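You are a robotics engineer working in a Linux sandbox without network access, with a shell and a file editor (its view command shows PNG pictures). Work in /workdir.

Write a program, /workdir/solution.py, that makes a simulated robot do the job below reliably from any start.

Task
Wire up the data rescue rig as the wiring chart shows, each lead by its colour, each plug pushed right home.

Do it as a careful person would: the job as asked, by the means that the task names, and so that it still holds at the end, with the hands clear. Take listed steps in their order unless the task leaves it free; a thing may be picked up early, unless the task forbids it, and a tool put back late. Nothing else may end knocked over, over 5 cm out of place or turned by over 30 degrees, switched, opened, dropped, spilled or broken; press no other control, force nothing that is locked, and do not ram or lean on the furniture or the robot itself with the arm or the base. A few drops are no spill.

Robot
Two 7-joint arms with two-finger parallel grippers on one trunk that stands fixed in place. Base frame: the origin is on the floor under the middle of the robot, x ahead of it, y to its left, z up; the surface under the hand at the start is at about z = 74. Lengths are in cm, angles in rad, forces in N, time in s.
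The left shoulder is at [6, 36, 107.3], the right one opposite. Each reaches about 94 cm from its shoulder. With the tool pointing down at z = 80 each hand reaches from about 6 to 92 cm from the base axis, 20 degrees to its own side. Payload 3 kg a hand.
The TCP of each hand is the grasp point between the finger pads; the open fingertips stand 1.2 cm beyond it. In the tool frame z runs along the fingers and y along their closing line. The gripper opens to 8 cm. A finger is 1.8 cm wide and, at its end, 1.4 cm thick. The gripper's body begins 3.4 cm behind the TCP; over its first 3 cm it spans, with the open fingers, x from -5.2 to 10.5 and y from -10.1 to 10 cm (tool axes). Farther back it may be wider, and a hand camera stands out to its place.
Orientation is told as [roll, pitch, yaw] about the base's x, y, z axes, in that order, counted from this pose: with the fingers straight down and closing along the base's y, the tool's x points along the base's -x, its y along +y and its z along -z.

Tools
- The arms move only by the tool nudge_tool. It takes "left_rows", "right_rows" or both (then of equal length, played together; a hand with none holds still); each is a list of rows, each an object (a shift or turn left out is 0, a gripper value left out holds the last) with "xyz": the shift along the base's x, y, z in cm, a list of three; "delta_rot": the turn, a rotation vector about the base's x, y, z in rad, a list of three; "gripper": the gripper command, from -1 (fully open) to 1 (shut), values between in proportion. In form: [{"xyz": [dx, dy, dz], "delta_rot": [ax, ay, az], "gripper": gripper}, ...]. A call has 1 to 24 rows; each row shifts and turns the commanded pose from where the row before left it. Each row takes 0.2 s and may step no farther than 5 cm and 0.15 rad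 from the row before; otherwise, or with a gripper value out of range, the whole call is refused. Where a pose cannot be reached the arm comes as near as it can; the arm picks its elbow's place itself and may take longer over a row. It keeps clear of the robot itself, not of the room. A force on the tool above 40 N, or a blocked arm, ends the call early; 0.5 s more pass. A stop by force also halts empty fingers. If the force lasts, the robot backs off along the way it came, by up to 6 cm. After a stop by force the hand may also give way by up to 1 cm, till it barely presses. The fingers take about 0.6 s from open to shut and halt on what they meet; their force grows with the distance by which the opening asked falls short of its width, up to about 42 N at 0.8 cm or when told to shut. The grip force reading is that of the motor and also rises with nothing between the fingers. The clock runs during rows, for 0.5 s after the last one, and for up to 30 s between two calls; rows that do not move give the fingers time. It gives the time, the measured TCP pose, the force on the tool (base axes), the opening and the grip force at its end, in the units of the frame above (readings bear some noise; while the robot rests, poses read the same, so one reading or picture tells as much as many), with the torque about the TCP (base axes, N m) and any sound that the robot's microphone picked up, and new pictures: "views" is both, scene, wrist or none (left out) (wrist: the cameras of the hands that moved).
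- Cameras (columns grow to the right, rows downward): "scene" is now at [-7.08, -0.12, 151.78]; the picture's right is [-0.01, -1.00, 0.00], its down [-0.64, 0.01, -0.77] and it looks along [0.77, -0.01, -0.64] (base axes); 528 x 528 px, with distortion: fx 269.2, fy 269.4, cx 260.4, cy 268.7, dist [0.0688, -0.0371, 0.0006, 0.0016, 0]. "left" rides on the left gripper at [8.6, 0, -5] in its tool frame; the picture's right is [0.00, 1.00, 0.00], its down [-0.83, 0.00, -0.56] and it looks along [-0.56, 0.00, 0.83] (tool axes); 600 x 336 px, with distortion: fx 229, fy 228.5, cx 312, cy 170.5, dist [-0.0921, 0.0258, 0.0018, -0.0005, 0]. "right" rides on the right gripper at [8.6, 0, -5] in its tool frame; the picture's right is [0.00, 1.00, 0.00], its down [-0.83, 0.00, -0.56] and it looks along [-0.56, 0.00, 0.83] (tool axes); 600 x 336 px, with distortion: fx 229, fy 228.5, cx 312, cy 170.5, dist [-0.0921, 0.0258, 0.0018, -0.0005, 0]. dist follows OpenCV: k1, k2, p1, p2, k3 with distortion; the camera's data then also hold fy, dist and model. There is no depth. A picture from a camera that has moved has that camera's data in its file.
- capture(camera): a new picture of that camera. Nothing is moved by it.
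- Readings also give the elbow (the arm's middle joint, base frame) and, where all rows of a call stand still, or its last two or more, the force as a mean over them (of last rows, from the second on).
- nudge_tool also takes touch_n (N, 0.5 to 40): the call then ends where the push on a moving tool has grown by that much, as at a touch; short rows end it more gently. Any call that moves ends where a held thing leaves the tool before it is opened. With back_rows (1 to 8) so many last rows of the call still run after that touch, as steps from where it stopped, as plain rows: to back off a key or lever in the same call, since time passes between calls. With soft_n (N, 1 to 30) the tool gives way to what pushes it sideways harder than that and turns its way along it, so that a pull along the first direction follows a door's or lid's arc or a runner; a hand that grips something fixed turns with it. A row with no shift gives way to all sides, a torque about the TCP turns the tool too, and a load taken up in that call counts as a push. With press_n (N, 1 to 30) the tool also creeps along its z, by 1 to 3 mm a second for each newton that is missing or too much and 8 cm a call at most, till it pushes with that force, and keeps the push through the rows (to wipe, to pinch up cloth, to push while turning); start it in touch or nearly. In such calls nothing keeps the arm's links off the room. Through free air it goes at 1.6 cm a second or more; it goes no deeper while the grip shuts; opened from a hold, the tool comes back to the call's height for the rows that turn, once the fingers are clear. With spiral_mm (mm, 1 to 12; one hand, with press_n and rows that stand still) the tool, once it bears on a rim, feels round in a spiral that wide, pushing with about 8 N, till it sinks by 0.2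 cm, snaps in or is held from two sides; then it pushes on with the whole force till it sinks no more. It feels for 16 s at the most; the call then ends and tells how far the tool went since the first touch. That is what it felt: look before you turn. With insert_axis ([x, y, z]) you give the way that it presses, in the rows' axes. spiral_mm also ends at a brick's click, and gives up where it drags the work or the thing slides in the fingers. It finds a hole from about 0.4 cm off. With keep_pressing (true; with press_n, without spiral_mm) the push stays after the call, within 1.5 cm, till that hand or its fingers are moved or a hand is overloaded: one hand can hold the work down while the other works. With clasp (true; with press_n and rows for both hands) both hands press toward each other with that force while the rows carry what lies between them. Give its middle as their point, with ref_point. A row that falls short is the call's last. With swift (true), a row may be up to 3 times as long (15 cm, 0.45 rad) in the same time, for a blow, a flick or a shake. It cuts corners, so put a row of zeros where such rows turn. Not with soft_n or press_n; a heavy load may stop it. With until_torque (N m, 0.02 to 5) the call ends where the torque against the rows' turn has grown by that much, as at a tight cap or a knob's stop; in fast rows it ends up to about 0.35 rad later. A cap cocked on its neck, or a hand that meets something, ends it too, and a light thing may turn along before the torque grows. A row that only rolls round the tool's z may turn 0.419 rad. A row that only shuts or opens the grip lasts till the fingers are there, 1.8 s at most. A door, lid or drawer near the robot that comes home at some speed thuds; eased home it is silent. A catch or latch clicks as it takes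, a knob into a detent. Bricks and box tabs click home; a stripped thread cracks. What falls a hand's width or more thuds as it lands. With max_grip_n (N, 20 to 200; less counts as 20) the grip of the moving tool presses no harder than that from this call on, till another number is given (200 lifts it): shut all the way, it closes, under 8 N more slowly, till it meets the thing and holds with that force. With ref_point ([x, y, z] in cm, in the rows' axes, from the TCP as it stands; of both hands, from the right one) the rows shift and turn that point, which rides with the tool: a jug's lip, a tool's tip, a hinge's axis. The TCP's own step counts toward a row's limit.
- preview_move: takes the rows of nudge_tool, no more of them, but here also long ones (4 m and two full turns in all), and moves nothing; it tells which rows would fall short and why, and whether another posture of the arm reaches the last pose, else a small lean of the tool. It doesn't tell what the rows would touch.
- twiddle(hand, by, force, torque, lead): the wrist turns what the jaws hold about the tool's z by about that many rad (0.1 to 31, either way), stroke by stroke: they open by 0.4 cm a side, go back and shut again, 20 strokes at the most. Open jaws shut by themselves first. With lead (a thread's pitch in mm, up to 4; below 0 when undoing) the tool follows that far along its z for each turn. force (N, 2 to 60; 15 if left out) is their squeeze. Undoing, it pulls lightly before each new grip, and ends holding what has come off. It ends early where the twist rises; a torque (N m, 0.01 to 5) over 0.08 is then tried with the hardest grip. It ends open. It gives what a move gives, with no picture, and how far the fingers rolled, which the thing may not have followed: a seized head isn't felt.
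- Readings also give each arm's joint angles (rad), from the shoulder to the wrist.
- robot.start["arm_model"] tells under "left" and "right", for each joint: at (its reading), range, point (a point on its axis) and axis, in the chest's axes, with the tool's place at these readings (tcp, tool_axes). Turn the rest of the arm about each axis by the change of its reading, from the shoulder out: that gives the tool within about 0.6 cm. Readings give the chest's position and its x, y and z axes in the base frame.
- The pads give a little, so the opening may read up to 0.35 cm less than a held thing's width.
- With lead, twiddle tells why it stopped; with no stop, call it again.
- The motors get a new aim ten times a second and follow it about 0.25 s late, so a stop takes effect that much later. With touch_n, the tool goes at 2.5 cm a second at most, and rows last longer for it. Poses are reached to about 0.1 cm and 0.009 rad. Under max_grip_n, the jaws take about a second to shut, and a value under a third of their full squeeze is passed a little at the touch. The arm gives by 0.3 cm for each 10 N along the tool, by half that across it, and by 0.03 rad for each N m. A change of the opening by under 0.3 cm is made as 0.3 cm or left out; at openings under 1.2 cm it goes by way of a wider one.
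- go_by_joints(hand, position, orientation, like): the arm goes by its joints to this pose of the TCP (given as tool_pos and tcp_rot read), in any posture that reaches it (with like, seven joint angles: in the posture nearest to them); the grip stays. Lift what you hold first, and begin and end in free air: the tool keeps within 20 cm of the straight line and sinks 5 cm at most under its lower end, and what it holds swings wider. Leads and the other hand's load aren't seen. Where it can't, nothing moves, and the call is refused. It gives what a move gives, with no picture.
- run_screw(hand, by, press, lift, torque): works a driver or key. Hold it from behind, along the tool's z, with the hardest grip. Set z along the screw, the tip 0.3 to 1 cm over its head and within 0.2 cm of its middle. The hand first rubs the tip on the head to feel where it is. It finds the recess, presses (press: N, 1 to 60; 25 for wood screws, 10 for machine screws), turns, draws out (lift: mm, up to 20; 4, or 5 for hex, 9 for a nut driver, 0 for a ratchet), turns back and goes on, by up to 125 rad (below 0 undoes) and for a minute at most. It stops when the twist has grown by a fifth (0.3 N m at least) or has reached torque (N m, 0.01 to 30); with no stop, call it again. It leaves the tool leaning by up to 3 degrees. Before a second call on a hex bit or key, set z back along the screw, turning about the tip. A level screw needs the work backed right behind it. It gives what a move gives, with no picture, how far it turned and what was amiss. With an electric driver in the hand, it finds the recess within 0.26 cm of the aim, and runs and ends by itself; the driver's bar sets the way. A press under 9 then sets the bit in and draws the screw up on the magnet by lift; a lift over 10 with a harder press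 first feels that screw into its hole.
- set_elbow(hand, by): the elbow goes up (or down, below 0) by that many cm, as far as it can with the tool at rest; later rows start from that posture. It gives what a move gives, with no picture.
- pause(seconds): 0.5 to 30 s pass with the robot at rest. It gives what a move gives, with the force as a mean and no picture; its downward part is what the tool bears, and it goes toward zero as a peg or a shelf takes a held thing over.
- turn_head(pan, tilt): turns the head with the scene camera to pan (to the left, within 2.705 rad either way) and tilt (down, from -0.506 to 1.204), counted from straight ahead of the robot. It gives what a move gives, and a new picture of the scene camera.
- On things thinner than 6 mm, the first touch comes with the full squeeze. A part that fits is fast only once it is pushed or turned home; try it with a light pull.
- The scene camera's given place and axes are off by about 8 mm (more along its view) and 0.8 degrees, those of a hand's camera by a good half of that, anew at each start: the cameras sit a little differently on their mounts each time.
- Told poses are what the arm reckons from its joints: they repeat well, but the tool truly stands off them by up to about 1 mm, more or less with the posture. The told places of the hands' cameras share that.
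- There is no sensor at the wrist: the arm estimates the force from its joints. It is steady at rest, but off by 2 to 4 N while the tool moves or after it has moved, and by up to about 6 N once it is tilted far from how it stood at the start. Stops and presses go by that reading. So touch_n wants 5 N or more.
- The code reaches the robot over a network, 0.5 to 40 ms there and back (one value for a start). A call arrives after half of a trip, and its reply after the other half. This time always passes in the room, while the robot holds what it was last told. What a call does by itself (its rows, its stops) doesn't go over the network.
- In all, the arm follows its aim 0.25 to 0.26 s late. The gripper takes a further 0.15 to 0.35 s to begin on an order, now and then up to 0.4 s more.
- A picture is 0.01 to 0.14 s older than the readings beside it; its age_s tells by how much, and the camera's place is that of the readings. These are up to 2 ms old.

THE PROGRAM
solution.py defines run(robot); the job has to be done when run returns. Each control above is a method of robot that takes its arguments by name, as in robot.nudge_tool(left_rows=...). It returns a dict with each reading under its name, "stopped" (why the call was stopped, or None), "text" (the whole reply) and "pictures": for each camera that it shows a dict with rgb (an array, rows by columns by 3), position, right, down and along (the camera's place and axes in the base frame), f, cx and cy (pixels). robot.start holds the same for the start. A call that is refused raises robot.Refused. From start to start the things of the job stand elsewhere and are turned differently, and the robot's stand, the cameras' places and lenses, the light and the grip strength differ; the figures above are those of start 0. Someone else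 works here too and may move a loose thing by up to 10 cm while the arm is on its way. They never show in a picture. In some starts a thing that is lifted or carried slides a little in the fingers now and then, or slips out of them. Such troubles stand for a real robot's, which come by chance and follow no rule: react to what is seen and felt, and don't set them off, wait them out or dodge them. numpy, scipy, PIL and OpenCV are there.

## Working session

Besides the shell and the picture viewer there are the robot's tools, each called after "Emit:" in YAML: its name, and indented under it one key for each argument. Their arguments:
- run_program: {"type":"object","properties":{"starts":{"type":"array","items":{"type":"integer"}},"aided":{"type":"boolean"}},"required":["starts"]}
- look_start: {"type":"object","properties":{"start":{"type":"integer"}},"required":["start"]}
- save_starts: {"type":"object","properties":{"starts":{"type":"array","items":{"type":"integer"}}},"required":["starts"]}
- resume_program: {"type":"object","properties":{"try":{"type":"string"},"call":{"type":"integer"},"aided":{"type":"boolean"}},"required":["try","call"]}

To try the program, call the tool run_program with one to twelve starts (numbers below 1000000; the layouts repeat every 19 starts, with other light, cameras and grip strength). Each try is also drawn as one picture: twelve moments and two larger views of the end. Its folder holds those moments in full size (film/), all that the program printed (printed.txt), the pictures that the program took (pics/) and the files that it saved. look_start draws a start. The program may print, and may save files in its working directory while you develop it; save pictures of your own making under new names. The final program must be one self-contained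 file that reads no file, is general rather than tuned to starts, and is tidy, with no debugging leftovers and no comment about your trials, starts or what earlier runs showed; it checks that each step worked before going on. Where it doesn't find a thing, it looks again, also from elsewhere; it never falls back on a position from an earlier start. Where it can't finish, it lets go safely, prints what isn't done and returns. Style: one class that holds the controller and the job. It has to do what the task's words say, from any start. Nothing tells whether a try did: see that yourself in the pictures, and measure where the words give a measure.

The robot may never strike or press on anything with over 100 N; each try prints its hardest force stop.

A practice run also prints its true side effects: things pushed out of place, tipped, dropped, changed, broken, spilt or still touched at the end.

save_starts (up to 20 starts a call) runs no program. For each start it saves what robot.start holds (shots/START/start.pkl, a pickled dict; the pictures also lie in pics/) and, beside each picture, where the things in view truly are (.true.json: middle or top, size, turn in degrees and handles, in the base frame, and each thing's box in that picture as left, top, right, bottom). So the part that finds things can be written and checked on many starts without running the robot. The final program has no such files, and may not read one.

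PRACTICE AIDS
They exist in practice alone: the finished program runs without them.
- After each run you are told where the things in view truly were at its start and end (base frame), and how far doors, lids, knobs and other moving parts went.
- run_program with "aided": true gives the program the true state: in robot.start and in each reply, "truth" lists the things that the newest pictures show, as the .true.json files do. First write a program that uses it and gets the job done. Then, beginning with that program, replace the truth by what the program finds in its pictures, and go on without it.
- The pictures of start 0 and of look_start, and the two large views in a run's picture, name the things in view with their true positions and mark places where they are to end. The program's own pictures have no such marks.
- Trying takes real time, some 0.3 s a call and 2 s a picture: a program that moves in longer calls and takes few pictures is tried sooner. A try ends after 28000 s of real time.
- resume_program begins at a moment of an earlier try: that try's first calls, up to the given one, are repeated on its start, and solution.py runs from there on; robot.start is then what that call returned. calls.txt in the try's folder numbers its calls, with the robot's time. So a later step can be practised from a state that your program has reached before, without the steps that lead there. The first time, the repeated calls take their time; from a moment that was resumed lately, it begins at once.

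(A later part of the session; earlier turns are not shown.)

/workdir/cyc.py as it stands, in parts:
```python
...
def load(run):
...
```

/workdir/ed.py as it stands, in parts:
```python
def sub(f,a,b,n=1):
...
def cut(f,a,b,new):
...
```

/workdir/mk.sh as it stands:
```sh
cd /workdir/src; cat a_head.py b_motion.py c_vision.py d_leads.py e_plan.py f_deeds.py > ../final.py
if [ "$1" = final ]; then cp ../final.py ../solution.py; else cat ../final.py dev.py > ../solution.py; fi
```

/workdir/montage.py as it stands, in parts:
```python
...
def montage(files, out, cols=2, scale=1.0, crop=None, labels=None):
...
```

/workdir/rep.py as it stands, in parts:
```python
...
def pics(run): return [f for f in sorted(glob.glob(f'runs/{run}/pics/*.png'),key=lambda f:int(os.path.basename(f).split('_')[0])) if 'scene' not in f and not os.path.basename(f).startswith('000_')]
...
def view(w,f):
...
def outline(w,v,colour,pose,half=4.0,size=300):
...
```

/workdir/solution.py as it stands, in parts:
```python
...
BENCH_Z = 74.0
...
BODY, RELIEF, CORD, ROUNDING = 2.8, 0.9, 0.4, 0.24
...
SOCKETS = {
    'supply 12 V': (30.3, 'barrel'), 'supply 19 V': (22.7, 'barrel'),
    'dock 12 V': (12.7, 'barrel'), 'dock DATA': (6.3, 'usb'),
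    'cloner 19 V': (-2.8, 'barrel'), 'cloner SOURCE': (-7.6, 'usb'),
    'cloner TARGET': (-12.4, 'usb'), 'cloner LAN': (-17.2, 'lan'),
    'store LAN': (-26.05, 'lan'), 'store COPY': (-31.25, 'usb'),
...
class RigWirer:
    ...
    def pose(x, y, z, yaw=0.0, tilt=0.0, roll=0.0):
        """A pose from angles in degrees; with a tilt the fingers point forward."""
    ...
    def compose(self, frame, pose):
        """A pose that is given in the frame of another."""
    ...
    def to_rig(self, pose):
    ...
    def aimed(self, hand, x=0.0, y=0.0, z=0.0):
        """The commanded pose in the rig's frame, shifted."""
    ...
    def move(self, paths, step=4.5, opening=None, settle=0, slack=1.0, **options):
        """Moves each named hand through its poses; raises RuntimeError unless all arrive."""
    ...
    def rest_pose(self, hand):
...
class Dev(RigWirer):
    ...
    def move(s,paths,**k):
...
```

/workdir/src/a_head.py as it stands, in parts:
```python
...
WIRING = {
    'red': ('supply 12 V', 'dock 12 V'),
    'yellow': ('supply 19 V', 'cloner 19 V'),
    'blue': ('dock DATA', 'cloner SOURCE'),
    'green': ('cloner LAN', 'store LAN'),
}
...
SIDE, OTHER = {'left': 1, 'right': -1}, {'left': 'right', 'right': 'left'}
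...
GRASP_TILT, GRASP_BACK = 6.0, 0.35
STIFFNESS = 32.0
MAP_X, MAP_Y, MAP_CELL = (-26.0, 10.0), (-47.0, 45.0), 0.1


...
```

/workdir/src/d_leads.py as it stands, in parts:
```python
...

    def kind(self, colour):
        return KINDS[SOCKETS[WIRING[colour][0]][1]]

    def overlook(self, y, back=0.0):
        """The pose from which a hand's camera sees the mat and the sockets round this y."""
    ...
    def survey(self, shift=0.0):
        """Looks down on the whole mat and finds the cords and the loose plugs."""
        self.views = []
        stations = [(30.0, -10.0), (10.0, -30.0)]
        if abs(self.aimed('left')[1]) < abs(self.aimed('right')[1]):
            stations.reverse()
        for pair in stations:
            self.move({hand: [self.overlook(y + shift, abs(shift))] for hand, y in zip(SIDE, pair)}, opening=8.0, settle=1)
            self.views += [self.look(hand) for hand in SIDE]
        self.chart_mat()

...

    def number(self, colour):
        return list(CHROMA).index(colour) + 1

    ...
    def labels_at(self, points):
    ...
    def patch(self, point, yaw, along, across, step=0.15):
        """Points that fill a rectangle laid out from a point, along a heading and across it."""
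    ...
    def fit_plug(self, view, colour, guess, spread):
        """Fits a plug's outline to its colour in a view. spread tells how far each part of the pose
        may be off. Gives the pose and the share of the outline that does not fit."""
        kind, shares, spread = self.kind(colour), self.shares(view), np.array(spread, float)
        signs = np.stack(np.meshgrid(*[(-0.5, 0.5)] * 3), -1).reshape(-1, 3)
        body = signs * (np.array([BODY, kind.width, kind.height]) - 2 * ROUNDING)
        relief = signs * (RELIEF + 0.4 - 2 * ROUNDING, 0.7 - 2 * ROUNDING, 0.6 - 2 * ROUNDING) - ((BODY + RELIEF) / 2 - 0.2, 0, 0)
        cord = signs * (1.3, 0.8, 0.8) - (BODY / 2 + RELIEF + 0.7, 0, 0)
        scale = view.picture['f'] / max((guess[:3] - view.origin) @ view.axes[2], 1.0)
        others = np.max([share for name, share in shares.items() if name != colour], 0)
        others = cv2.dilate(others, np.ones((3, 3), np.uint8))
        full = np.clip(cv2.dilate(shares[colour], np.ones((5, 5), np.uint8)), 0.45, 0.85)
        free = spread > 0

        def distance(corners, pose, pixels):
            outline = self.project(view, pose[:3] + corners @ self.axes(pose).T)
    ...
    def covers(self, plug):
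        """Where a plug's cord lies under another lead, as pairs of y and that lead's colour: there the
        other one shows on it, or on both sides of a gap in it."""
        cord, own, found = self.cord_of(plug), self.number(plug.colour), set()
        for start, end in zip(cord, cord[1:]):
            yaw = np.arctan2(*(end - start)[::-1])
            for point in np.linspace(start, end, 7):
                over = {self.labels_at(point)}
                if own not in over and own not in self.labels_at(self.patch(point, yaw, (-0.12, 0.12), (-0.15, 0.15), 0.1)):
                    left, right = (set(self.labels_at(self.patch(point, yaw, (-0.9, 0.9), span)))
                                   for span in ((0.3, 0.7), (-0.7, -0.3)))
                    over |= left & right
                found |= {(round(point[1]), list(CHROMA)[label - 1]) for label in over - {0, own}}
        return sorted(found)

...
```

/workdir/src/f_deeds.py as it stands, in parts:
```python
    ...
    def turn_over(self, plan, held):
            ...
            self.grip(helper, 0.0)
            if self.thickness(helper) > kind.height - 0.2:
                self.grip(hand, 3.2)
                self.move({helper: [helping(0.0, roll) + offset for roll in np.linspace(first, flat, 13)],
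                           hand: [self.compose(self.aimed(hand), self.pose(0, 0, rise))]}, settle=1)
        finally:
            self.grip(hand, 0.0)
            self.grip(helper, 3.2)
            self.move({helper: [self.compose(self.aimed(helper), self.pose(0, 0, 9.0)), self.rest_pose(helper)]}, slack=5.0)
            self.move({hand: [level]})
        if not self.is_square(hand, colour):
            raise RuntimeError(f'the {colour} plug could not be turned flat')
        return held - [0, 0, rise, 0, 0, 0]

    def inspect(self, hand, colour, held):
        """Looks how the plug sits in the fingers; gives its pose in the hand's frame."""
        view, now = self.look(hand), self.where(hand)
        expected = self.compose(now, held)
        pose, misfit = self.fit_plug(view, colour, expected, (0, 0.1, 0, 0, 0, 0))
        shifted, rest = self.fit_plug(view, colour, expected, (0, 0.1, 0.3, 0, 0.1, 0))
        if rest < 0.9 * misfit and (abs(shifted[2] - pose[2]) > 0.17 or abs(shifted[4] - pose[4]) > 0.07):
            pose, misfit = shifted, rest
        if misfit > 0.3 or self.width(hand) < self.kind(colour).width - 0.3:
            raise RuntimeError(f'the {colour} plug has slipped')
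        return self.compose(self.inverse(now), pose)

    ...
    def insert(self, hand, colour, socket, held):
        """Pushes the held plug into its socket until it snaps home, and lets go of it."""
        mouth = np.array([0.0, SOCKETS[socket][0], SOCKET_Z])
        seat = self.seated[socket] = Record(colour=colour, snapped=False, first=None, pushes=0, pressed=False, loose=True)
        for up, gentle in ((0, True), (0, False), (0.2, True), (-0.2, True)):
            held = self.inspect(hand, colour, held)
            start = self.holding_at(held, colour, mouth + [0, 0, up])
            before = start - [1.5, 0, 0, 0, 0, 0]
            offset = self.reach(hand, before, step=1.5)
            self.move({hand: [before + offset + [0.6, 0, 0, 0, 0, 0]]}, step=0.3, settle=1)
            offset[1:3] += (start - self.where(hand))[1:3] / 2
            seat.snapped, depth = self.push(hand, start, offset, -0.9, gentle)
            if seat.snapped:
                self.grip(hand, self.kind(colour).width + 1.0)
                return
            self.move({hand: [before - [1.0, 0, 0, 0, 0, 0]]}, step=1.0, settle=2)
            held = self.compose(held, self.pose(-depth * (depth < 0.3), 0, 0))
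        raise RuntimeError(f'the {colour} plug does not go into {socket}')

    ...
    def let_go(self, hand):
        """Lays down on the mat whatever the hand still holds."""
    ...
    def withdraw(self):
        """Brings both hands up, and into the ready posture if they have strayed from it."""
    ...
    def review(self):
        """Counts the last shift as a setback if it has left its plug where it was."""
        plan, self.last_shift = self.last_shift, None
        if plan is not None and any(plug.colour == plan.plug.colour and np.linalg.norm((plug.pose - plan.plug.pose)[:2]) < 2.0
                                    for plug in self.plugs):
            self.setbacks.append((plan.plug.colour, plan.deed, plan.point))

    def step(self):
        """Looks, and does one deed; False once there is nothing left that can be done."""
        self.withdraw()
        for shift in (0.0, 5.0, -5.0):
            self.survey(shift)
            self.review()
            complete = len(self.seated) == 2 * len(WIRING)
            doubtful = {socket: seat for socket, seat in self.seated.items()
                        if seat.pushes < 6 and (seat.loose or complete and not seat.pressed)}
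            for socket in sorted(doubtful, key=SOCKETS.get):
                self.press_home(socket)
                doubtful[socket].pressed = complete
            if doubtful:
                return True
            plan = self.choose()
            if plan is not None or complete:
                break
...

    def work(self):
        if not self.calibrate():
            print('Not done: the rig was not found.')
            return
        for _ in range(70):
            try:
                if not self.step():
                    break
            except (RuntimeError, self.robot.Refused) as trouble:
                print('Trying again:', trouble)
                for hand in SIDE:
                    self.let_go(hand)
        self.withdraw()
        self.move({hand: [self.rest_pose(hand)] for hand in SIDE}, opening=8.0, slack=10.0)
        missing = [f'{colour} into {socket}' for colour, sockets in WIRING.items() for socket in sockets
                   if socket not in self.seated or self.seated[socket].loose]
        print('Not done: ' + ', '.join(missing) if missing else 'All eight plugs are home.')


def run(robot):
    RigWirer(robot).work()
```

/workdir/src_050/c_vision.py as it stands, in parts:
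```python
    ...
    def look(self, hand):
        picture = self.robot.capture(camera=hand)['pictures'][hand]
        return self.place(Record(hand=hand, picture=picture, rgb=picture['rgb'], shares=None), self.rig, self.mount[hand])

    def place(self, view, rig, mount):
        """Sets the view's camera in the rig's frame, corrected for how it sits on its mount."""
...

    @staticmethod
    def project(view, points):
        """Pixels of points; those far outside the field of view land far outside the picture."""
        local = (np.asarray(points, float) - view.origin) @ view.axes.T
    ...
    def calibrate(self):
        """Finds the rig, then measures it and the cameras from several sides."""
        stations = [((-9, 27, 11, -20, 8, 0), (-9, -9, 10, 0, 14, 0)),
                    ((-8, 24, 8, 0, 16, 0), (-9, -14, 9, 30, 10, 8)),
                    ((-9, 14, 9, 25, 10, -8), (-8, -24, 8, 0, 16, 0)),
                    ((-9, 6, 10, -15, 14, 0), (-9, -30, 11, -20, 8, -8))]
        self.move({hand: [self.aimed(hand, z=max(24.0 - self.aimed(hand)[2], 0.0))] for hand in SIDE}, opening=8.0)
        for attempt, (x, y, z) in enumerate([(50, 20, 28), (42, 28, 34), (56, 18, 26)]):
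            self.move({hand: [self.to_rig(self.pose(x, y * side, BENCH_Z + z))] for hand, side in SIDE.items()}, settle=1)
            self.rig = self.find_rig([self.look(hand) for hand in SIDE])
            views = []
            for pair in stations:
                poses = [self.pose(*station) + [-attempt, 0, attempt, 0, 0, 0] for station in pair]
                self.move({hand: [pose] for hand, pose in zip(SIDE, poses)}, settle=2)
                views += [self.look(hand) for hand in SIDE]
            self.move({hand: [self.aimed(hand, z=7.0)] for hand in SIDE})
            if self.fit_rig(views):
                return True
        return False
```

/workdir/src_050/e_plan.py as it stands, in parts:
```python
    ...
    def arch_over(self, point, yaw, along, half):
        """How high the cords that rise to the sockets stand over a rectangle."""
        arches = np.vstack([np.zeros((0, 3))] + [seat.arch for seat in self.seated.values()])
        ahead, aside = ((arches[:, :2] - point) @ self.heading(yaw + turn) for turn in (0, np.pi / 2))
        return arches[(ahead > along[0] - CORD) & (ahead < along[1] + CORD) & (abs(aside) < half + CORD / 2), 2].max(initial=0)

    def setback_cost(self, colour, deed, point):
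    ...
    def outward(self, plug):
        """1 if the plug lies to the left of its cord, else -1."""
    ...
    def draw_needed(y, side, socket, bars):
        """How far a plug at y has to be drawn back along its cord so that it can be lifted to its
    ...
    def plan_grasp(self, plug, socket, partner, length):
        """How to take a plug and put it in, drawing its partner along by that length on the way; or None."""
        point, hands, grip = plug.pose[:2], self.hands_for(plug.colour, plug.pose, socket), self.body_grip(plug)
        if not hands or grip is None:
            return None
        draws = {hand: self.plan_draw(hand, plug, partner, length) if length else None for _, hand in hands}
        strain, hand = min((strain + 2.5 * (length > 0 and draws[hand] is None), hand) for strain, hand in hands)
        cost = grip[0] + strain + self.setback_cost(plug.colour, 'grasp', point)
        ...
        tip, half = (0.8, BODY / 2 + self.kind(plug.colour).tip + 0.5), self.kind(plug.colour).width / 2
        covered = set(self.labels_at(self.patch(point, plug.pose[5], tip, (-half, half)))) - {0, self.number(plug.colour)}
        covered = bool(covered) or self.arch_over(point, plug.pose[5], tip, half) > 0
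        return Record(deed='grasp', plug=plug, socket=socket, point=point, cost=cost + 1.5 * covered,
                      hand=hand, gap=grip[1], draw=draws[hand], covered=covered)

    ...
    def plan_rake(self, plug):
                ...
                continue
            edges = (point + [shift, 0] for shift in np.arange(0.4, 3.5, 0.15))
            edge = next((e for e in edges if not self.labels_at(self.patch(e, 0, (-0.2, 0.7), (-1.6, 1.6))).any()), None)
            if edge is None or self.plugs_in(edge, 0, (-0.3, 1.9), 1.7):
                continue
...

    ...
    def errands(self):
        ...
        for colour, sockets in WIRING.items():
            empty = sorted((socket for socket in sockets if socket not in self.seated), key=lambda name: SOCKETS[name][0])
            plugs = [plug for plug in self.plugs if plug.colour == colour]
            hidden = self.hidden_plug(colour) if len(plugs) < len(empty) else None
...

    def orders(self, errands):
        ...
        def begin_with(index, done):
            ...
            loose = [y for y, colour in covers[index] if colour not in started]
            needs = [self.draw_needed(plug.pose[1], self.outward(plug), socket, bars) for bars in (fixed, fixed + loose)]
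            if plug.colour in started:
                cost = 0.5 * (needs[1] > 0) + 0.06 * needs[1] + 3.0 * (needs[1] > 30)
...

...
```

```bash
cd /workdir && cat > t42.py <<'EOF'
import glob,pickle,re,numpy as np,sys
from types import SimpleNamespace
tot=0
for run in sorted(sum([glob.glob(f'runs/{r}_*') for r in sys.argv[1:]],[])):
    try: d=pickle.load(open(run+'/dev.pkl','rb'))
    except Exception: continue
    log=open(run+'/log.txt').read()
    F=d['fits']
    for a,b in zip(F,F[1:]):
        if a[0]==b[0] and tuple(a[5])==(0,0.1,0,0,0,0):
            tot+=1
            m=re.search(r'fit pic %d .*?\n   push \((\w+), (?:np.float64\()?([-\d.]+)'%a[0],log,re.S)
            dz=b[3][2]-a[3][2]; dp=b[3][4]-a[3][4]
            acc=b[4]<0.9*a[4] and (abs(dz)>0.17 or abs(dp)>0.07)
            ok=m and m.group(1)=='True'
            if acc or not ok: print(run[5:],a[0],a[1],'mis %.3f->%.3f dz %.2f dp %.1f'%(a[4],b[4],dz,np.degrees(dp)),'ACC' if acc else '   ',m and (m.group(1),m.group(2)[:5]))
print(tot)
EOF
python t42.py 025 035 050 051
```

```text
025_start78 47 blue mis 0.098->0.099 dz -0.03 dp -1.5     ('False', '1.762')
025_start78 48 blue mis 0.316->0.197 dz -0.71 dp -16.7 ACC ('True', '1.452')
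025_start78 74 blue mis 0.847->0.722 dz -1.18 dp 50.6 ACC ('True', '0.975')
025_start85 19 red mis 0.235->0.085 dz 0.35 dp -0.2 ACC ('True', '0.815')
025_start93 77 green mis 0.081->0.069 dz -0.09 dp -7.6 ACC ('True', '0.953')
035_start100 37 yellow mis 0.088->0.079 dz -0.04 dp -5.7 ACC ('True', '0.959')
035_start112 33 yellow mis 0.185->0.078 dz 0.23 dp -0.9 ACC ('True', '0.841')
035_start115 37 yellow mis 0.147->0.084 dz 0.20 dp 1.2 ACC ('True', '0.763')
035_start131 45 blue mis 0.448->0.197 dz 0.56 dp 0.5 ACC ('False', '-0.90')
035_start131 46 blue mis 0.399->0.247 dz -0.44 dp -4.0 ACC ('True', '0.886')
035_start99 93 blue mis 0.234->0.138 dz 0.21 dp 2.7 ACC ('True', '1.066')
050_start83 37 yellow mis 0.164->0.093 dz -0.22 dp 0.7 ACC ('True', '1.069')
050_start83 53 blue mis 0.205->0.177 dz 0.03 dp -4.5 ACC ('True', '0.803')
050_start86 15 red mis 0.107->0.082 dz -0.02 dp 4.6 ACC ('True', '0.832')
050_start87 47 blue mis 0.140->0.126 dz -0.04 dp -5.5 ACC ('True', '1.100')
050_start88 86 blue mis 0.162->0.138 dz -0.02 dp -5.7 ACC ('True', '0.983')
050_start90 43 blue mis 0.171->0.144 dz -0.03 dp -5.7 ACC ('True', '0.944')
051_start107 15 green mis 0.081->0.063 dz -0.14 dp -12.3 ACC ('False', '0.749')
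051_start107 16 green mis 0.066->0.067 dz 0.01 dp 0.2     ('False', '0.769')
051_start107 17 green mis 0.068->0.067 dz 0.02 dp -0.4     ('False', '0.929')
051_start107 18 green mis 0.078->0.069 dz -0.04 dp 3.0     ('False', '0.069')
051_start107 45 red mis 0.097->0.079 dz -0.14 dp -2.8     ('False', '0.292')
051_start107 46 red mis 0.096->0.082 dz -0.04 dp 3.0     ('False', '4.226')
051_start114 67 red mis 0.112->0.086 dz -0.17 dp -4.0 ACC ('True', '0.973')
051_start117 77 red mis 0.097->0.084 dz -0.00 dp -5.0 ACC ('True', '1.000')
051_start119 49 red mis 0.143->0.084 dz 0.18 dp -0.1 ACC ('True', '0.811')
051_start123 37 blue mis 0.308->0.212 dz 0.22 dp -0.1 ACC ('True', '0.816')
051_start150 65 blue mis 0.482->0.183 dz 0.71 dp 3.4 ACC ('False', '-1.07')
051_start150 66 blue mis 0.325->0.196 dz -0.46 dp -8.9 ACC ('True', '0.883')
051_start153 53 red mis 0.222->0.084 dz 0.36 dp 2.2 ACC ('False', '0.027')
051_start153 54 red mis 0.099->0.099 dz 0.01 dp -3.0     ('False', '0.150')
051_start153 55 red mis 0.114->0.088 dz 0.09 dp -1.7     ('False', '-0.00')
051_start153 56 red mis 0.098->0.095 dz 0.06 dp -1.6     ('False', '-0.20')
051_start156 63 green mis 0.122->0.063 dz -0.20 dp -0.1 ACC ('True', '1.579')
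382
```

```bash
cd /workdir && awk '/^CYCLE 5 /,/^CYCLE 6 /' runs/051_start107/log.txt | cut -c1-135 | grep -v "^  plugs" | head -75
```

```text
CYCLE 5 t 292.0 pic 40 cpu 0.1 seats r-0.09 y-0.04
  PLAN grasp red [-18.47  36.01   0.6    0.     0.   136.04] cost 1.7 {'socket': 'supply 12 V', 'hand': 'left', 'gap': 0.15, 'draw': No
     297.1 right [-26.76 -67.    29.9    0.    -0.4    0.57] lag [ 0.2  -0.06  0.1 ] F [-1.  3. -2.] 8.0 [ 0.1 -0.7 -0.7  2.6 -0.4  1.1
     302.1 left [-21.09  38.59  11.19   0.     9.91 135.73] lag [ 0.1  -0.15 -0.01] F [-0. -1.  1.] 2.24 [-0.5  0.   0.2  2.8  0.5  0.3
   fit pic 44 red guess [-18.47  36.01   0.6    0.     0.   136.04] -> [-18.45  36.16   0.6    0.     0.   135.07] 0.17
     305.9 left [-18.27  36.03  11.42  -0.11  -6.19 135.04] lag [ 0.07 -0.12 -0.24] F [-0. -2.  0.] 2.24 [ 1.2  0.3 -1.3  2.7  0.5  0.5
     307.2 left [-18.26  36.05   4.05   0.29  -6.13 134.87] lag [ 0.06 -0.14 -0.01] F [-2.  0.  2.] 2.24 [ 0.8  0.5 -0.8  2.6  0.8  0.4
     309.8 left [-18.22  35.89   1.43   0.29  -6.13 134.87] lag [ 0.08 -0.13 -0.  ] F [-2. -1.  4.] 2.24 [ 0.7  0.6 -0.7  2.6  0.9  0.4
     grip left 1.1 42.6  
     322.0 left [-6.74 30.49  4.06  0.4  -6.3   0.05] lag [ 0.09 -0.19 -0.03] F [ 1. -3.  2.] 1.1 [ 0.2  0.5 -0.2  2.4  0.4  0.2 -0.4] 
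   fit pic 45 red guess [-6.38 30.49  3.23  0.11 -0.17  0.07] -> [-6.38 30.6   3.23  0.11 -0.17  0.07] 0.1
   fit pic 45 red guess [-6.38 30.49  3.23  0.11 -0.17  0.07] -> [-6.38 30.6   3.09  0.11 -3.    0.07] 0.08
     323.4 left [-4.26 30.42  4.05  0.4  -6.3   0.05] lag [ 0.11 -0.23 -0.02] F [-2.  1.  0.] 1.1 [ 0.2  0.5 -0.2  2.3  0.4  0.2 -0.4] 
     324.7 left [-3.47 30.15  4.07  0.4  -6.3   0.05] lag [ 0.02 -0.18 -0.06] F [-3. -1. -2.] 1.1 [ 0.2  0.5 -0.2  2.3  0.4  0.3 -0.4] 
   start push [-2.65 30.19  4.03  0.29 -6.13 -0.  ]
     325.6 left [-3.3  30.15  4.07  0.4  -6.3   0.05] lag [ 0.1  -0.16 -0.08] F [-1. -1. -1.] 1.1 [ 0.2  0.5 -0.2  2.3  0.4  0.3 -0.4] 
     326.5 left [-3.02 30.19  3.96  0.4  -6.3   0.05] lag [ 0.07 -0.2   0.03] F [-2. -0.  0.] 1.1 [ 0.2  0.5 -0.2  2.3  0.4  0.3 -0.4] 
     327.4 left [-2.78 30.2   3.99  0.4  -6.3   0.05] lag [ 0.08 -0.21  0.  ] F [-1. -2.  0.] 1.1 [ 0.2  0.5 -0.2  2.3  0.4  0.3 -0.4] 
     328.4 left [-2.48 30.2   4.    0.4  -6.3   0.05] lag [ 0.03 -0.21 -0.01] F [-3. -2.  1.] 1.1 [ 0.2  0.5 -0.2  2.2  0.4  0.3 -0.4] 
     329.3 left [-2.4  30.18  4.02  0.4  -6.19  0.05] lag [ 0.2  -0.19 -0.03] F [-6. -2.  2.] 1.1 [ 0.2  0.5 -0.2  2.2  0.4  0.3 -0.4] 
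     330.2 left [-2.39 30.18  4.04  0.4  -5.9   0.05] lag [ 0.44 -0.19 -0.05] F [-14.  -2.   5.] 1.1 [ 0.2  0.5 -0.2  2.2  0.4  0.3 -0.
     331.1 left [-2.38 30.19  4.05  0.29 -5.67  0.05] lag [ 0.68 -0.2  -0.06] F [-20.  -2.   6.] 1.1 [ 0.2  0.5 -0.2  2.2  0.4  0.3 -0.
     332.1 left [-2.37 30.18  4.06  0.29 -5.39  0.05] lag [ 0.92 -0.19 -0.07] F [-30.  -2.   9.] 1.1 [ 0.2  0.5 -0.2  2.2  0.4  0.3 -0.
     333.0 left [-2.36 30.19  4.07  0.29 -5.27  0.05] lag [ 1.14 -0.2  -0.08] F [-36.  -3.  13.] 1.1 [ 0.2  0.5 -0.2  2.2  0.4  0.3 -0.
     333.9 left [-2.38 30.18  4.04  0.4  -6.07  0.11] lag [ 0.36 -0.19 -0.05] F [-11.  -2.   6.] 1.1 [ 0.2  0.5 -0.2  2.2  0.4  0.3 -0.
   push (False, np.float64(0.29296736402460466))
     335.6 left [-5.22 30.33  4.07  0.4  -6.3   0.05] lag [ 0.07 -0.14 -0.04] F [-0. -1.  1.] 1.1 [ 0.2  0.5 -0.2  2.3  0.4  0.2 -0.4] 
   fit pic 46 red guess [-5.16 30.44  3.24  0.11 -0.17  0.07] -> [-5.16 30.45  3.24  0.11 -0.17  0.07] 0.1
   fit pic 46 red guess [-5.16 30.44  3.24  0.11 -0.17  0.07] -> [-5.16 30.45  3.2   0.11  2.86  0.07] 0.08
     336.8 left [-3.98 30.39  4.07  0.4  -6.3   0.05] lag [ 0.12 -0.21 -0.04] F [ 1. -0. -1.] 1.1 [ 0.2  0.5 -0.2  2.3  0.4  0.3 -0.4] 
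     338.1 left [-3.19 30.11  4.07  0.4  -6.3   0.05] lag [ 0.05 -0.13 -0.08] F [-1. -0.  2.] 1.1 [ 0.2  0.5 -0.2  2.3  0.4  0.3 -0.4] 
   start push [-2.36 30.18  4.03  0.29 -6.13 -0.  ]
     339.0 left [-2.95 30.17  3.95  0.4  -6.3   0.05] lag [ 0.06 -0.15  0.02] F [-1. -2. -0.] 1.1 [ 0.2  0.5 -0.2  2.3  0.4  0.3 -0.4] 
     339.9 left [-2.73 30.18  3.99  0.4  -6.3   0.05] lag [ 0.09 -0.16 -0.02] F [-1.  0.  0.] 1.1 [ 0.2  0.5 -0.2  2.3  0.4  0.3 -0.4] 
     340.9 left [-2.45 30.22  4.    0.4  -6.3   0.05] lag [ 0.06 -0.2  -0.03] F [-3. -2. -2.] 1.1 [ 0.2  0.5 -0.2  2.2  0.4  0.3 -0.4] 
     341.8 left [-2.39 30.22  4.03  0.4  -6.07  0.05] lag [ 0.25 -0.2  -0.06] F [-9. -1.  2.] 1.1 [ 0.2  0.5 -0.2  2.2  0.4  0.3 -0.4] 
     342.7 left [-2.38 30.22  4.04  0.4  -5.9   0.05] lag [ 0.49 -0.2  -0.07] F [-15.  -3.   4.] 1.1 [ 0.2  0.5 -0.2  2.2  0.4  0.3 -0.
     343.6 left [-2.37 30.22  4.06  0.29 -5.61 -0.06] lag [ 0.73 -0.2  -0.09] F [-24.  -4.   6.] 1.1 [ 0.2  0.5 -0.2  2.2  0.4  0.3 -0.
     344.6 left [-2.36 30.22  4.06  0.4  -5.39  0.05] lag [ 0.97 -0.2  -0.09] F [-30.  -3.   8.] 1.1 [ 0.2  0.5 -0.2  2.2  0.4  0.3 -0.
     345.5 left [-2.37 30.22  4.04  0.4  -6.13  0.05] lag [ 0.33 -0.2  -0.07] F [-13.  -2.   7.] 1.1 [ 0.2  0.5 -0.2  2.2  0.4  0.3 -0.
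   push (False, np.float64(4.226505195692454e-05))
     347.0 left [-4.88 30.34  4.03  0.4  -6.3   0.05] lag [ 0.02 -0.16  0.  ] F [ 0. -2.  1.] 1.1 [ 0.2  0.5 -0.2  2.3  0.4  0.2 -0.4] 
   fit pic 47 red guess [-4.82 30.46  3.2   0.11 -0.17  0.07] -> [-4.82 30.44  3.2   0.11 -0.17  0.07] 0.08
   fit pic 47 red guess [-4.82 30.46  3.2   0.11 -0.17  0.07] -> [-4.82 30.43  3.21  0.11  1.55  0.07] 0.08
     348.1 left [-3.94 30.31  4.27  0.4  -6.3   0.05] lag [ 0.08 -0.1  -0.04] F [-1. -0. -1.] 1.1 [ 0.2  0.5 -0.2  2.3  0.4  0.3 -0.4] 
     349.5 left [-3.21 30.3   4.24  0.4  -6.3   0.05] lag [ 0.03 -0.2  -0.05] F [-2. -1.  1.] 1.1 [ 0.2  0.5 -0.2  2.3  0.4  0.3 -0.4] 
   start push [-2.36 30.2   4.23  0.29 -6.13 -0.  ]
     350.4 left [-2.99 30.25  4.25  0.4  -6.3   0.05] lag [ 0.06 -0.19 -0.06] F [-2.  0.  1.] 1.1 [ 0.2  0.5 -0.2  2.3  0.4  0.3 -0.4] 
     351.3 left [-2.72 30.24  4.25  0.4  -6.3   0.05] lag [ 0.04 -0.18 -0.06] F [-0. -0. -1.] 1.1 [ 0.2  0.5 -0.2  2.3  0.4  0.3 -0.4] 
     352.2 left [-2.52 30.25  4.26  0.4  -6.3   0.05] lag [ 0.09 -0.19 -0.07] F [-3. -1.  2.] 1.1 [ 0.2  0.5 -0.2  2.2  0.4  0.3 -0.4] 
     353.1 left [-2.36 30.23  4.17  0.4  -6.13  0.05] lag [ 0.18 -0.17  0.02] F [-5.  1. -1.] 1.1 [ 0.2  0.5 -0.2  2.2  0.4  0.3 -0.4] 
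     354.1 left [-2.18 30.21  4.18  0.4  -5.9  -0.06] lag [ 0.25 -0.15  0.01] F [-8. -1.  0.] 1.1 [ 0.2  0.5 -0.2  2.2  0.4  0.3 -0.4] 
     355.0 left [-2.04 30.23  4.17  0.4  -5.84  0.17] lag [ 0.36 -0.17  0.02] F [-12.  -0.   1.] 1.1 [ 0.2  0.5 -0.2  2.2  0.4  0.3 -0.
     355.9 left [-1.95 30.2   4.17  0.4  -5.73  0.17] lag [ 0.52 -0.14  0.02] F [-14.  -1.   2.] 1.1 [ 0.2  0.5 -0.2  2.2  0.4  0.3 -0.
     356.8 left [-1.54 30.23  4.19  0.4  -5.9   0.05] lag [ 0.36 -0.17 -0.  ] F [-10.  -1.  -0.] 1.1 [ 0.2  0.6 -0.2  2.2  0.4  0.3 -0.
     357.8 left [-1.52 30.23  4.19  0.34 -5.73  0.05] lag [ 0.59 -0.17 -0.  ] F [-20.  -1.   3.] 1.1 [ 0.2  0.6 -0.2  2.2  0.4  0.3 -0.
     358.7 left [-1.52 30.23  4.2   0.29 -5.61 -0.  ] lag [ 0.84 -0.17 -0.01] F [-25.  -2.   4.] 1.1 [ 0.2  0.6 -0.2  2.2  0.4  0.3 -0.
     359.6 left [-1.53 30.23  4.19  0.4  -5.9   0.05] lag [ 0.37 -0.17 -0.  ] F [-10.  -2.  -0.] 1.1 [ 0.2  0.6 -0.2  2.2  0.4  0.3 -0.
   push (True, np.float64(0.8399840261386442))
     grip left 2.2 0.0  
     363.1 left [-1.14 30.25 16.04  0.4  -6.19  0.05] lag [-0.02 -0.19 -0.04] F [-1. -1. -0.] 2.2 [ 0.3  0.3 -0.4  2.2  0.2  0.5 -0.2] 
CYCLE 6 t 367.5 pic 48 cpu 0.7 seats r-0.07 y-0.01 r0.01
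```

```bash
cd /workdir && cat > t43.py <<'EOF'
from cyc import *
ims=[];lab=[]
for a in sys.argv[1:]:
    run,ns=a.split(':'); w,d=load(run); F=pics(run)
    for n in map(int,ns.split(',')):
        f=[f for f in d['fits'] if f[0]==n][-1]; v=view(w,F[n])
        ims.append(outline(w,v,f[1],f[3],half=4.5,size=380)); lab.append('%s %d'%(run[4:],n))
montage(ims,'v/a.png',cols=4,scale=1,labels=lab)
EOF
python t43.py 051_start153:52,53,54,56 051_start107:44,45,46,47
```

```text
(no output)
```

View /workdir/v/a.png

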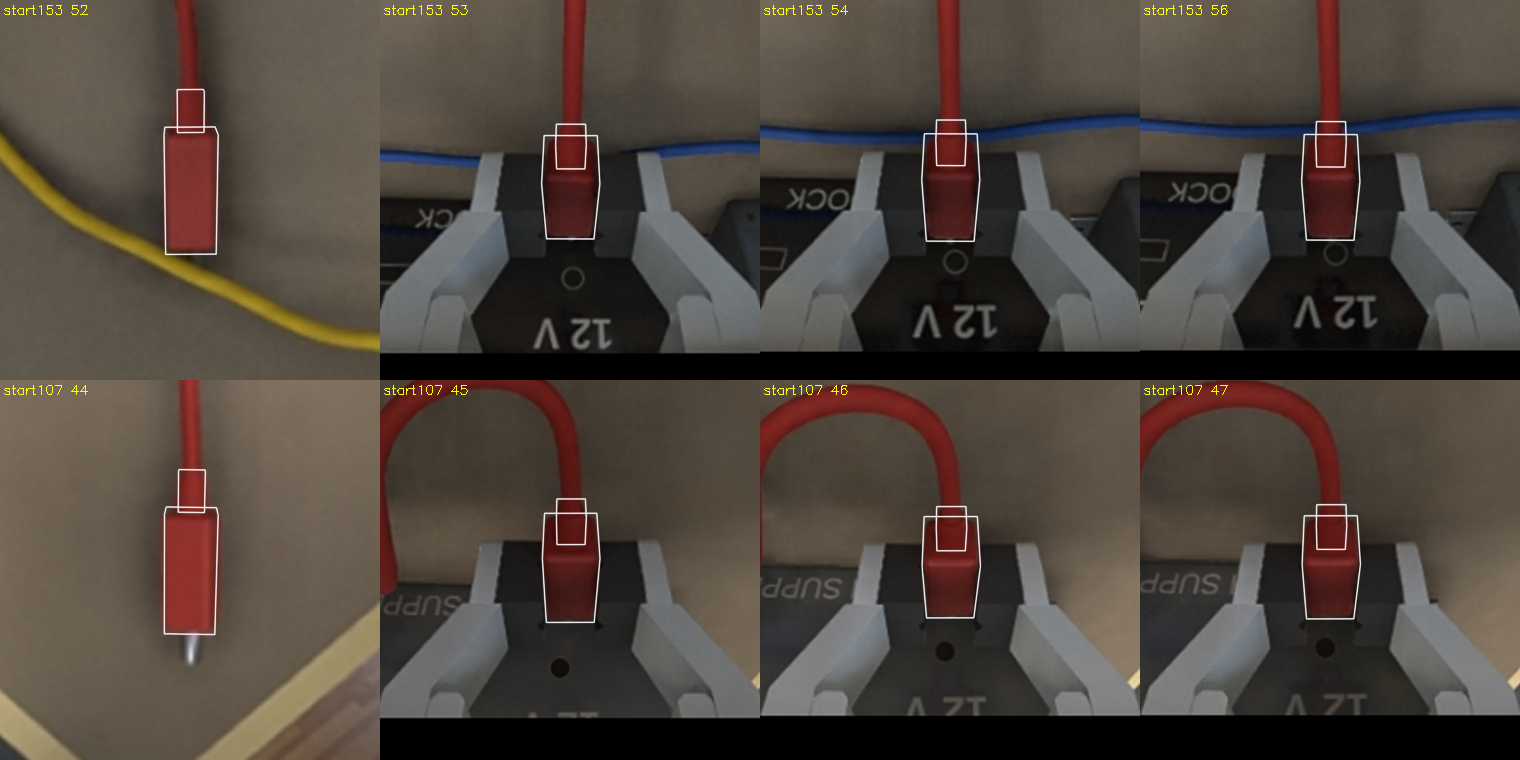

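```bash
cd /workdir && cat > e1.py <<'EOF'
from ed import *
sub('f_deeds.py',"if rest < 0.9 * misfit and (","if rest < misfit - 0.03 and (")
cut('f_deeds.py',"    def work(self):","def run(robot):",'''    def park(self):
        self.withdraw()
        self.move({hand: [self.rest_pose(hand)] for hand in SIDE}, opening=8.0, slack=10.0)

    def attempt(self, deed):
        """Gives what a deed gives; if it goes wrong, lays down what the hands hold and gives None."""
        try:
            return deed()
        except (RuntimeError, self.robot.Refused) as trouble:
            print('Setback:', trouble)
            for hand in SIDE:
                self.let_go(hand)
            return None

    def work(self):
        if any(self.attempt(self.calibrate) for _ in range(2)):
            for _ in range(MAX_STEPS):
                if self.attempt(self.step) is False:
                    break
        else:
            print('The rig was not found.')
        self.attempt(self.park)
        missing = [f'{colour} into {socket}' for colour, sockets in WIRING.items() for socket in sockets
                   if socket not in self.seated or self.seated[socket].loose]
        print('Not done: ' + ', '.join(missing) if missing else 'All eight plugs are home.')


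''')
sub('a_head.py',"STIFFNESS = 32.0\n","STIFFNESS = 32.0\nMAX_STEPS, MAX_PUSHES = 70, 6\n")
sub('f_deeds.py',"seat.pushes < 6 and","seat.pushes < MAX_PUSHES and")
EOF
python e1.py && bash mk.sh final && python - <<'EOF'
import ast,re
s=open('/workdir/solution.py').read()
print(len(s.splitlines()),'lines')
for i,l in enumerate(s.splitlines(),1):
    if len(l)>120: print(i,len(l),l.strip()[:90])
t=ast.parse(s)
names=[n.name for n in ast.walk(t) if isinstance(n,ast.FunctionDef)]
for n in ast.walk(t):
    if isinstance(n,ast.Name) and isinstance(n.ctx,ast.Store) and n.id.isupper(): names.append(n.id)
for n in set(names):
    if len(re.findall(r'\b'+n+r'\b',s))<2: print('unused',n)
# unused locals
for f in ast.walk(t):
    if isinstance(f,ast.FunctionDef):
        st={n.id for n in ast.walk(f) if isinstance(n,ast.Name) and isinstance(n.ctx,ast.Store)}|{a.arg for a in f.args.args}
        ld={n.id for n in ast.walk(f) if isinstance(n,ast.Name) and isinstance(n.ctx,ast.Load)}
        if st-ld-{'_'}: print(f.name,st-ld-{'_'})
print(re.findall(r'\n\n\n+    ',s))
EOF
```

```text
1364 lines
226 122 return self.place(Record(hand=hand, picture=picture, rgb=picture['rgb'], shares=None), sel
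368 122 self.move({hand: [self.to_rig(self.pose(x, y * side, BENCH_Z + z))] for hand, side in SIDE
396 123 self.move({hand: [self.overlook(y + shift, abs(shift))] for hand, y in zip(SIDE, pair)}, o
508 130 relief = signs * (RELIEF + 0.4 - 2 * ROUNDING, 0.7 - 2 * ROUNDING, 0.6 - 2 * ROUNDING) - (
623 124 if own not in over and own not in self.labels_at(self.patch(point, yaw, (-0.12, 0.12), (-0
723 127 return arches[(ahead > along[0] - CORD) & (ahead < along[1] + CORD) & (abs(aside) < half +
790 122 covered = set(self.labels_at(self.patch(point, plug.pose[5], tip, (-half, half)))) - {0, s
942 121 edge = next((e for e in edges if not self.labels_at(self.patch(e, 0, (-0.2, 0.7), (-1.6, 1
975 122 empty = sorted((socket for socket in sockets if socket not in self.seated), key=lambda nam
993 121 needs = [self.draw_needed(plug.pose[1], self.outward(plug), socket, bars) for bars in (fix
1175 124 self.move({helper: [self.compose(self.aimed(helper), self.pose(0, 0, 9.0)), self.rest_pose
1226 122 seat = self.seated[socket] = Record(colour=colour, snapped=False, first=None, pushes=0, pr
1301 126 if plan is not None and any(plug.colour == plan.plug.colour and np.linalg.norm((plug.pose 
unused __init__
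unused run
kind {'self'}
number {'self'}
[]
```

```bash
cd /workdir && cat > e1.py <<'EOF'
from ed import *
sub('c_vision.py',"""        return self.place(Record(hand=hand, picture=picture, rgb=picture['rgb'], shares=None), self.rig, self.mount[hand])
""","""        view = Record(hand=hand, picture=picture, rgb=picture['rgb'], shares=None)
        return self.place(view, self.rig, self.mount[hand])
""")
sub('c_vision.py',"""            self.move({hand: [self.to_rig(self.pose(x, y * side, BENCH_Z + z))] for hand, side in SIDE.items()}, settle=1)
""","""            above = {hand: [self.to_rig(self.pose(x, y * side, BENCH_Z + z))] for hand, side in SIDE.items()}
            self.move(above, settle=1)
""")
sub('d_leads.py',"""            self.move({hand: [self.overlook(y + shift, abs(shift))] for hand, y in zip(SIDE, pair)}, opening=8.0, settle=1)
""","""            paths = {hand: [self.overlook(y + shift, abs(shift))] for hand, y in zip(SIDE, pair)}
            self.move(paths, opening=8.0, settle=1)
""")
sub('d_leads.py',"""        relief = signs * (RELIEF + 0.4 - 2 * ROUNDING, 0.7 - 2 * ROUNDING, 0.6 - 2 * ROUNDING) - ((BODY + RELIEF) / 2 - 0.2, 0, 0)
""","""        relief = signs * (np.array([RELIEF + 0.4, 0.7, 0.6]) - 2 * ROUNDING) - ((BODY + RELIEF) / 2 - 0.2, 0, 0)
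""")
sub('d_leads.py',"""                if own not in over and own not in self.labels_at(self.patch(point, yaw, (-0.12, 0.12), (-0.15, 0.15), 0.1)):
""","""                if own not in over and own not in self.labels_at(
                        self.patch(point, yaw, (-0.12, 0.12), (-0.15, 0.15), 0.1)):
""")
sub('d_leads.py',"""    def kind(self, colour):
""","""    @staticmethod
    def kind(colour):
""")
sub('d_leads.py',"""    def number(self, colour):
""","""    @staticmethod
    def number(colour):
""")
sub('e_plan.py',"""        return arches[(ahead > along[0] - CORD) & (ahead < along[1] + CORD) & (abs(aside) < half + CORD / 2), 2].max(initial=0)
""","""        over = (ahead > along[0] - CORD) & (ahead < along[1] + CORD) & (abs(aside) < half + CORD / 2)
        return arches[over, 2].max(initial=0)
""")
sub('e_plan.py',"""        covered = set(self.labels_at(self.patch(point, plug.pose[5], tip, (-half, half)))) - {0, self.number(plug.colour)}
        covered = bool(covered) or self.arch_over(point, plug.pose[5], tip, half) > 0
""","""        labels = set(self.labels_at(self.patch(point, plug.pose[5], tip, (-half, half))))
        covered = bool(labels - {0, self.number(plug.colour)}) or self.arch_over(point, plug.pose[5], tip, half) > 0
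""")
sub('e_plan.py',"""            edge = next((e for e in edges if not self.labels_at(self.patch(e, 0, (-0.2, 0.7), (-1.6, 1.6))).any()), None)
""","""            bare = (edge for edge in edges if not self.labels_at(self.patch(edge, 0, (-0.2, 0.7), (-1.6, 1.6))).any())
            edge = next(bare, None)
""")
sub('e_plan.py',"""            empty = sorted((socket for socket in sockets if socket not in self.seated), key=lambda name: SOCKETS[name][0])
""","""            empty = sorted((socket for socket in sockets if socket not in self.seated), key=SOCKETS.get)
""")
sub('e_plan.py',"""            needs = [self.draw_needed(plug.pose[1], self.outward(plug), socket, bars) for bars in (fixed, fixed + loose)]
""","""            needs = [self.draw_needed(plug.pose[1], self.outward(plug), socket, bars)
                     for bars in (fixed, fixed + loose)]
""")
sub('f_deeds.py',"""            self.move({helper: [self.compose(self.aimed(helper), self.pose(0, 0, 9.0)), self.rest_pose(helper)]}, slack=5.0)
""","""            away = self.compose(self.aimed(helper), self.pose(0, 0, 9.0))
            self.move({helper: [away, self.rest_pose(helper)]}, slack=5.0)
""")
sub('f_deeds.py',"""        seat = self.seated[socket] = Record(colour=colour, snapped=False, first=None, pushes=0, pressed=False, loose=True)
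""","""        seat = Record(colour=colour, snapped=False, first=None, pushes=0, pressed=False, loose=True)
        self.seated[socket] = seat
""")
sub('f_deeds.py',"""        if plan is not None and any(plug.colour == plan.plug.colour and np.linalg.norm((plug.pose - plan.plug.pose)[:2]) < 2.0
                                    for plug in self.plugs):
""","""        if plan is not None and any(np.linalg.norm((plug.pose - plan.plug.pose)[:2]) < 2.0
                                    for plug in self.plugs if plug.colour == plan.plug.colour):
""")
EOF
python e1.py && bash mk.sh final && awk 'length>120' solution.py; python -c "import solution"; tail -75 solution.py; cp -r src src_052
```

```text
            self.rise(hand)
        for hand in SIDE:
            joints = np.abs(self.state[hand + '_joint angles'])
            if joints[0] > 1.4 or joints[2] > 0.9 or joints[4] > 1.0:
                self.straighten(hand)

    # ---------------------------------------------------------------- the job

    def review(self):
        """Counts the last shift as a setback if it has left its plug where it was."""
        plan, self.last_shift = self.last_shift, None
        if plan is not None and any(np.linalg.norm((plug.pose - plan.plug.pose)[:2]) < 2.0
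                                    for plug in self.plugs if plug.colour == plan.plug.colour):
            self.setbacks.append((plan.plug.colour, plan.deed, plan.point))

    def step(self):
        """Looks, and does one deed; False once there is nothing left that can be done."""
        self.withdraw()
        for shift in (0.0, 5.0, -5.0):
            self.survey(shift)
            self.review()
            complete = len(self.seated) == 2 * len(WIRING)
            doubtful = {socket: seat for socket, seat in self.seated.items()
                        if seat.pushes < MAX_PUSHES and (seat.loose or complete and not seat.pressed)}
            for socket in sorted(doubtful, key=SOCKETS.get):
                self.press_home(socket)
                doubtful[socket].pressed = complete
            if doubtful:
                return True
            plan = self.choose()
            if plan is not None or complete:
                break
        if plan is None:
            return False
        for seat in self.seated.values():
            seat.pressed = False
        if plan.deed != 'grasp':
            self.shifts.append((plan.plug.colour, plan.deed))
        try:
            {'grasp': self.plug_in, 'carry': self.carry, 'rake': self.rake}[plan.deed](plan)
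        except RuntimeError:
            self.setbacks.append((plan.plug.colour, plan.deed, plan.point))
            raise
        self.last_shift = None if plan.deed == 'grasp' else plan
        return True

    def park(self):
        self.withdraw()
        self.move({hand: [self.rest_pose(hand)] for hand in SIDE}, opening=8.0, slack=10.0)

    def attempt(self, deed):
        """Gives what a deed gives; if it goes wrong, lays down what the hands hold and gives None."""
        try:
            return deed()
        except (RuntimeError, self.robot.Refused) as trouble:
            print('Setback:', trouble)
            for hand in SIDE:
                self.let_go(hand)
            return None

    def work(self):
        if any(self.attempt(self.calibrate) for _ in range(2)):
            for _ in range(MAX_STEPS):
                if self.attempt(self.step) is False:
                    break
        else:
            print('The rig was not found.')
        self.attempt(self.park)
        missing = [f'{colour} into {socket}' for colour, sockets in WIRING.items() for socket in sockets
                   if socket not in self.seated or self.seated[socket].loose]
        print('Not done: ' + ', '.join(missing) if missing else 'All eight plugs are home.')


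def run(robot):
    RigWirer(robot).work()
```

```bash
cd /workdir && bash mk.sh
```

```text
(no output)
```

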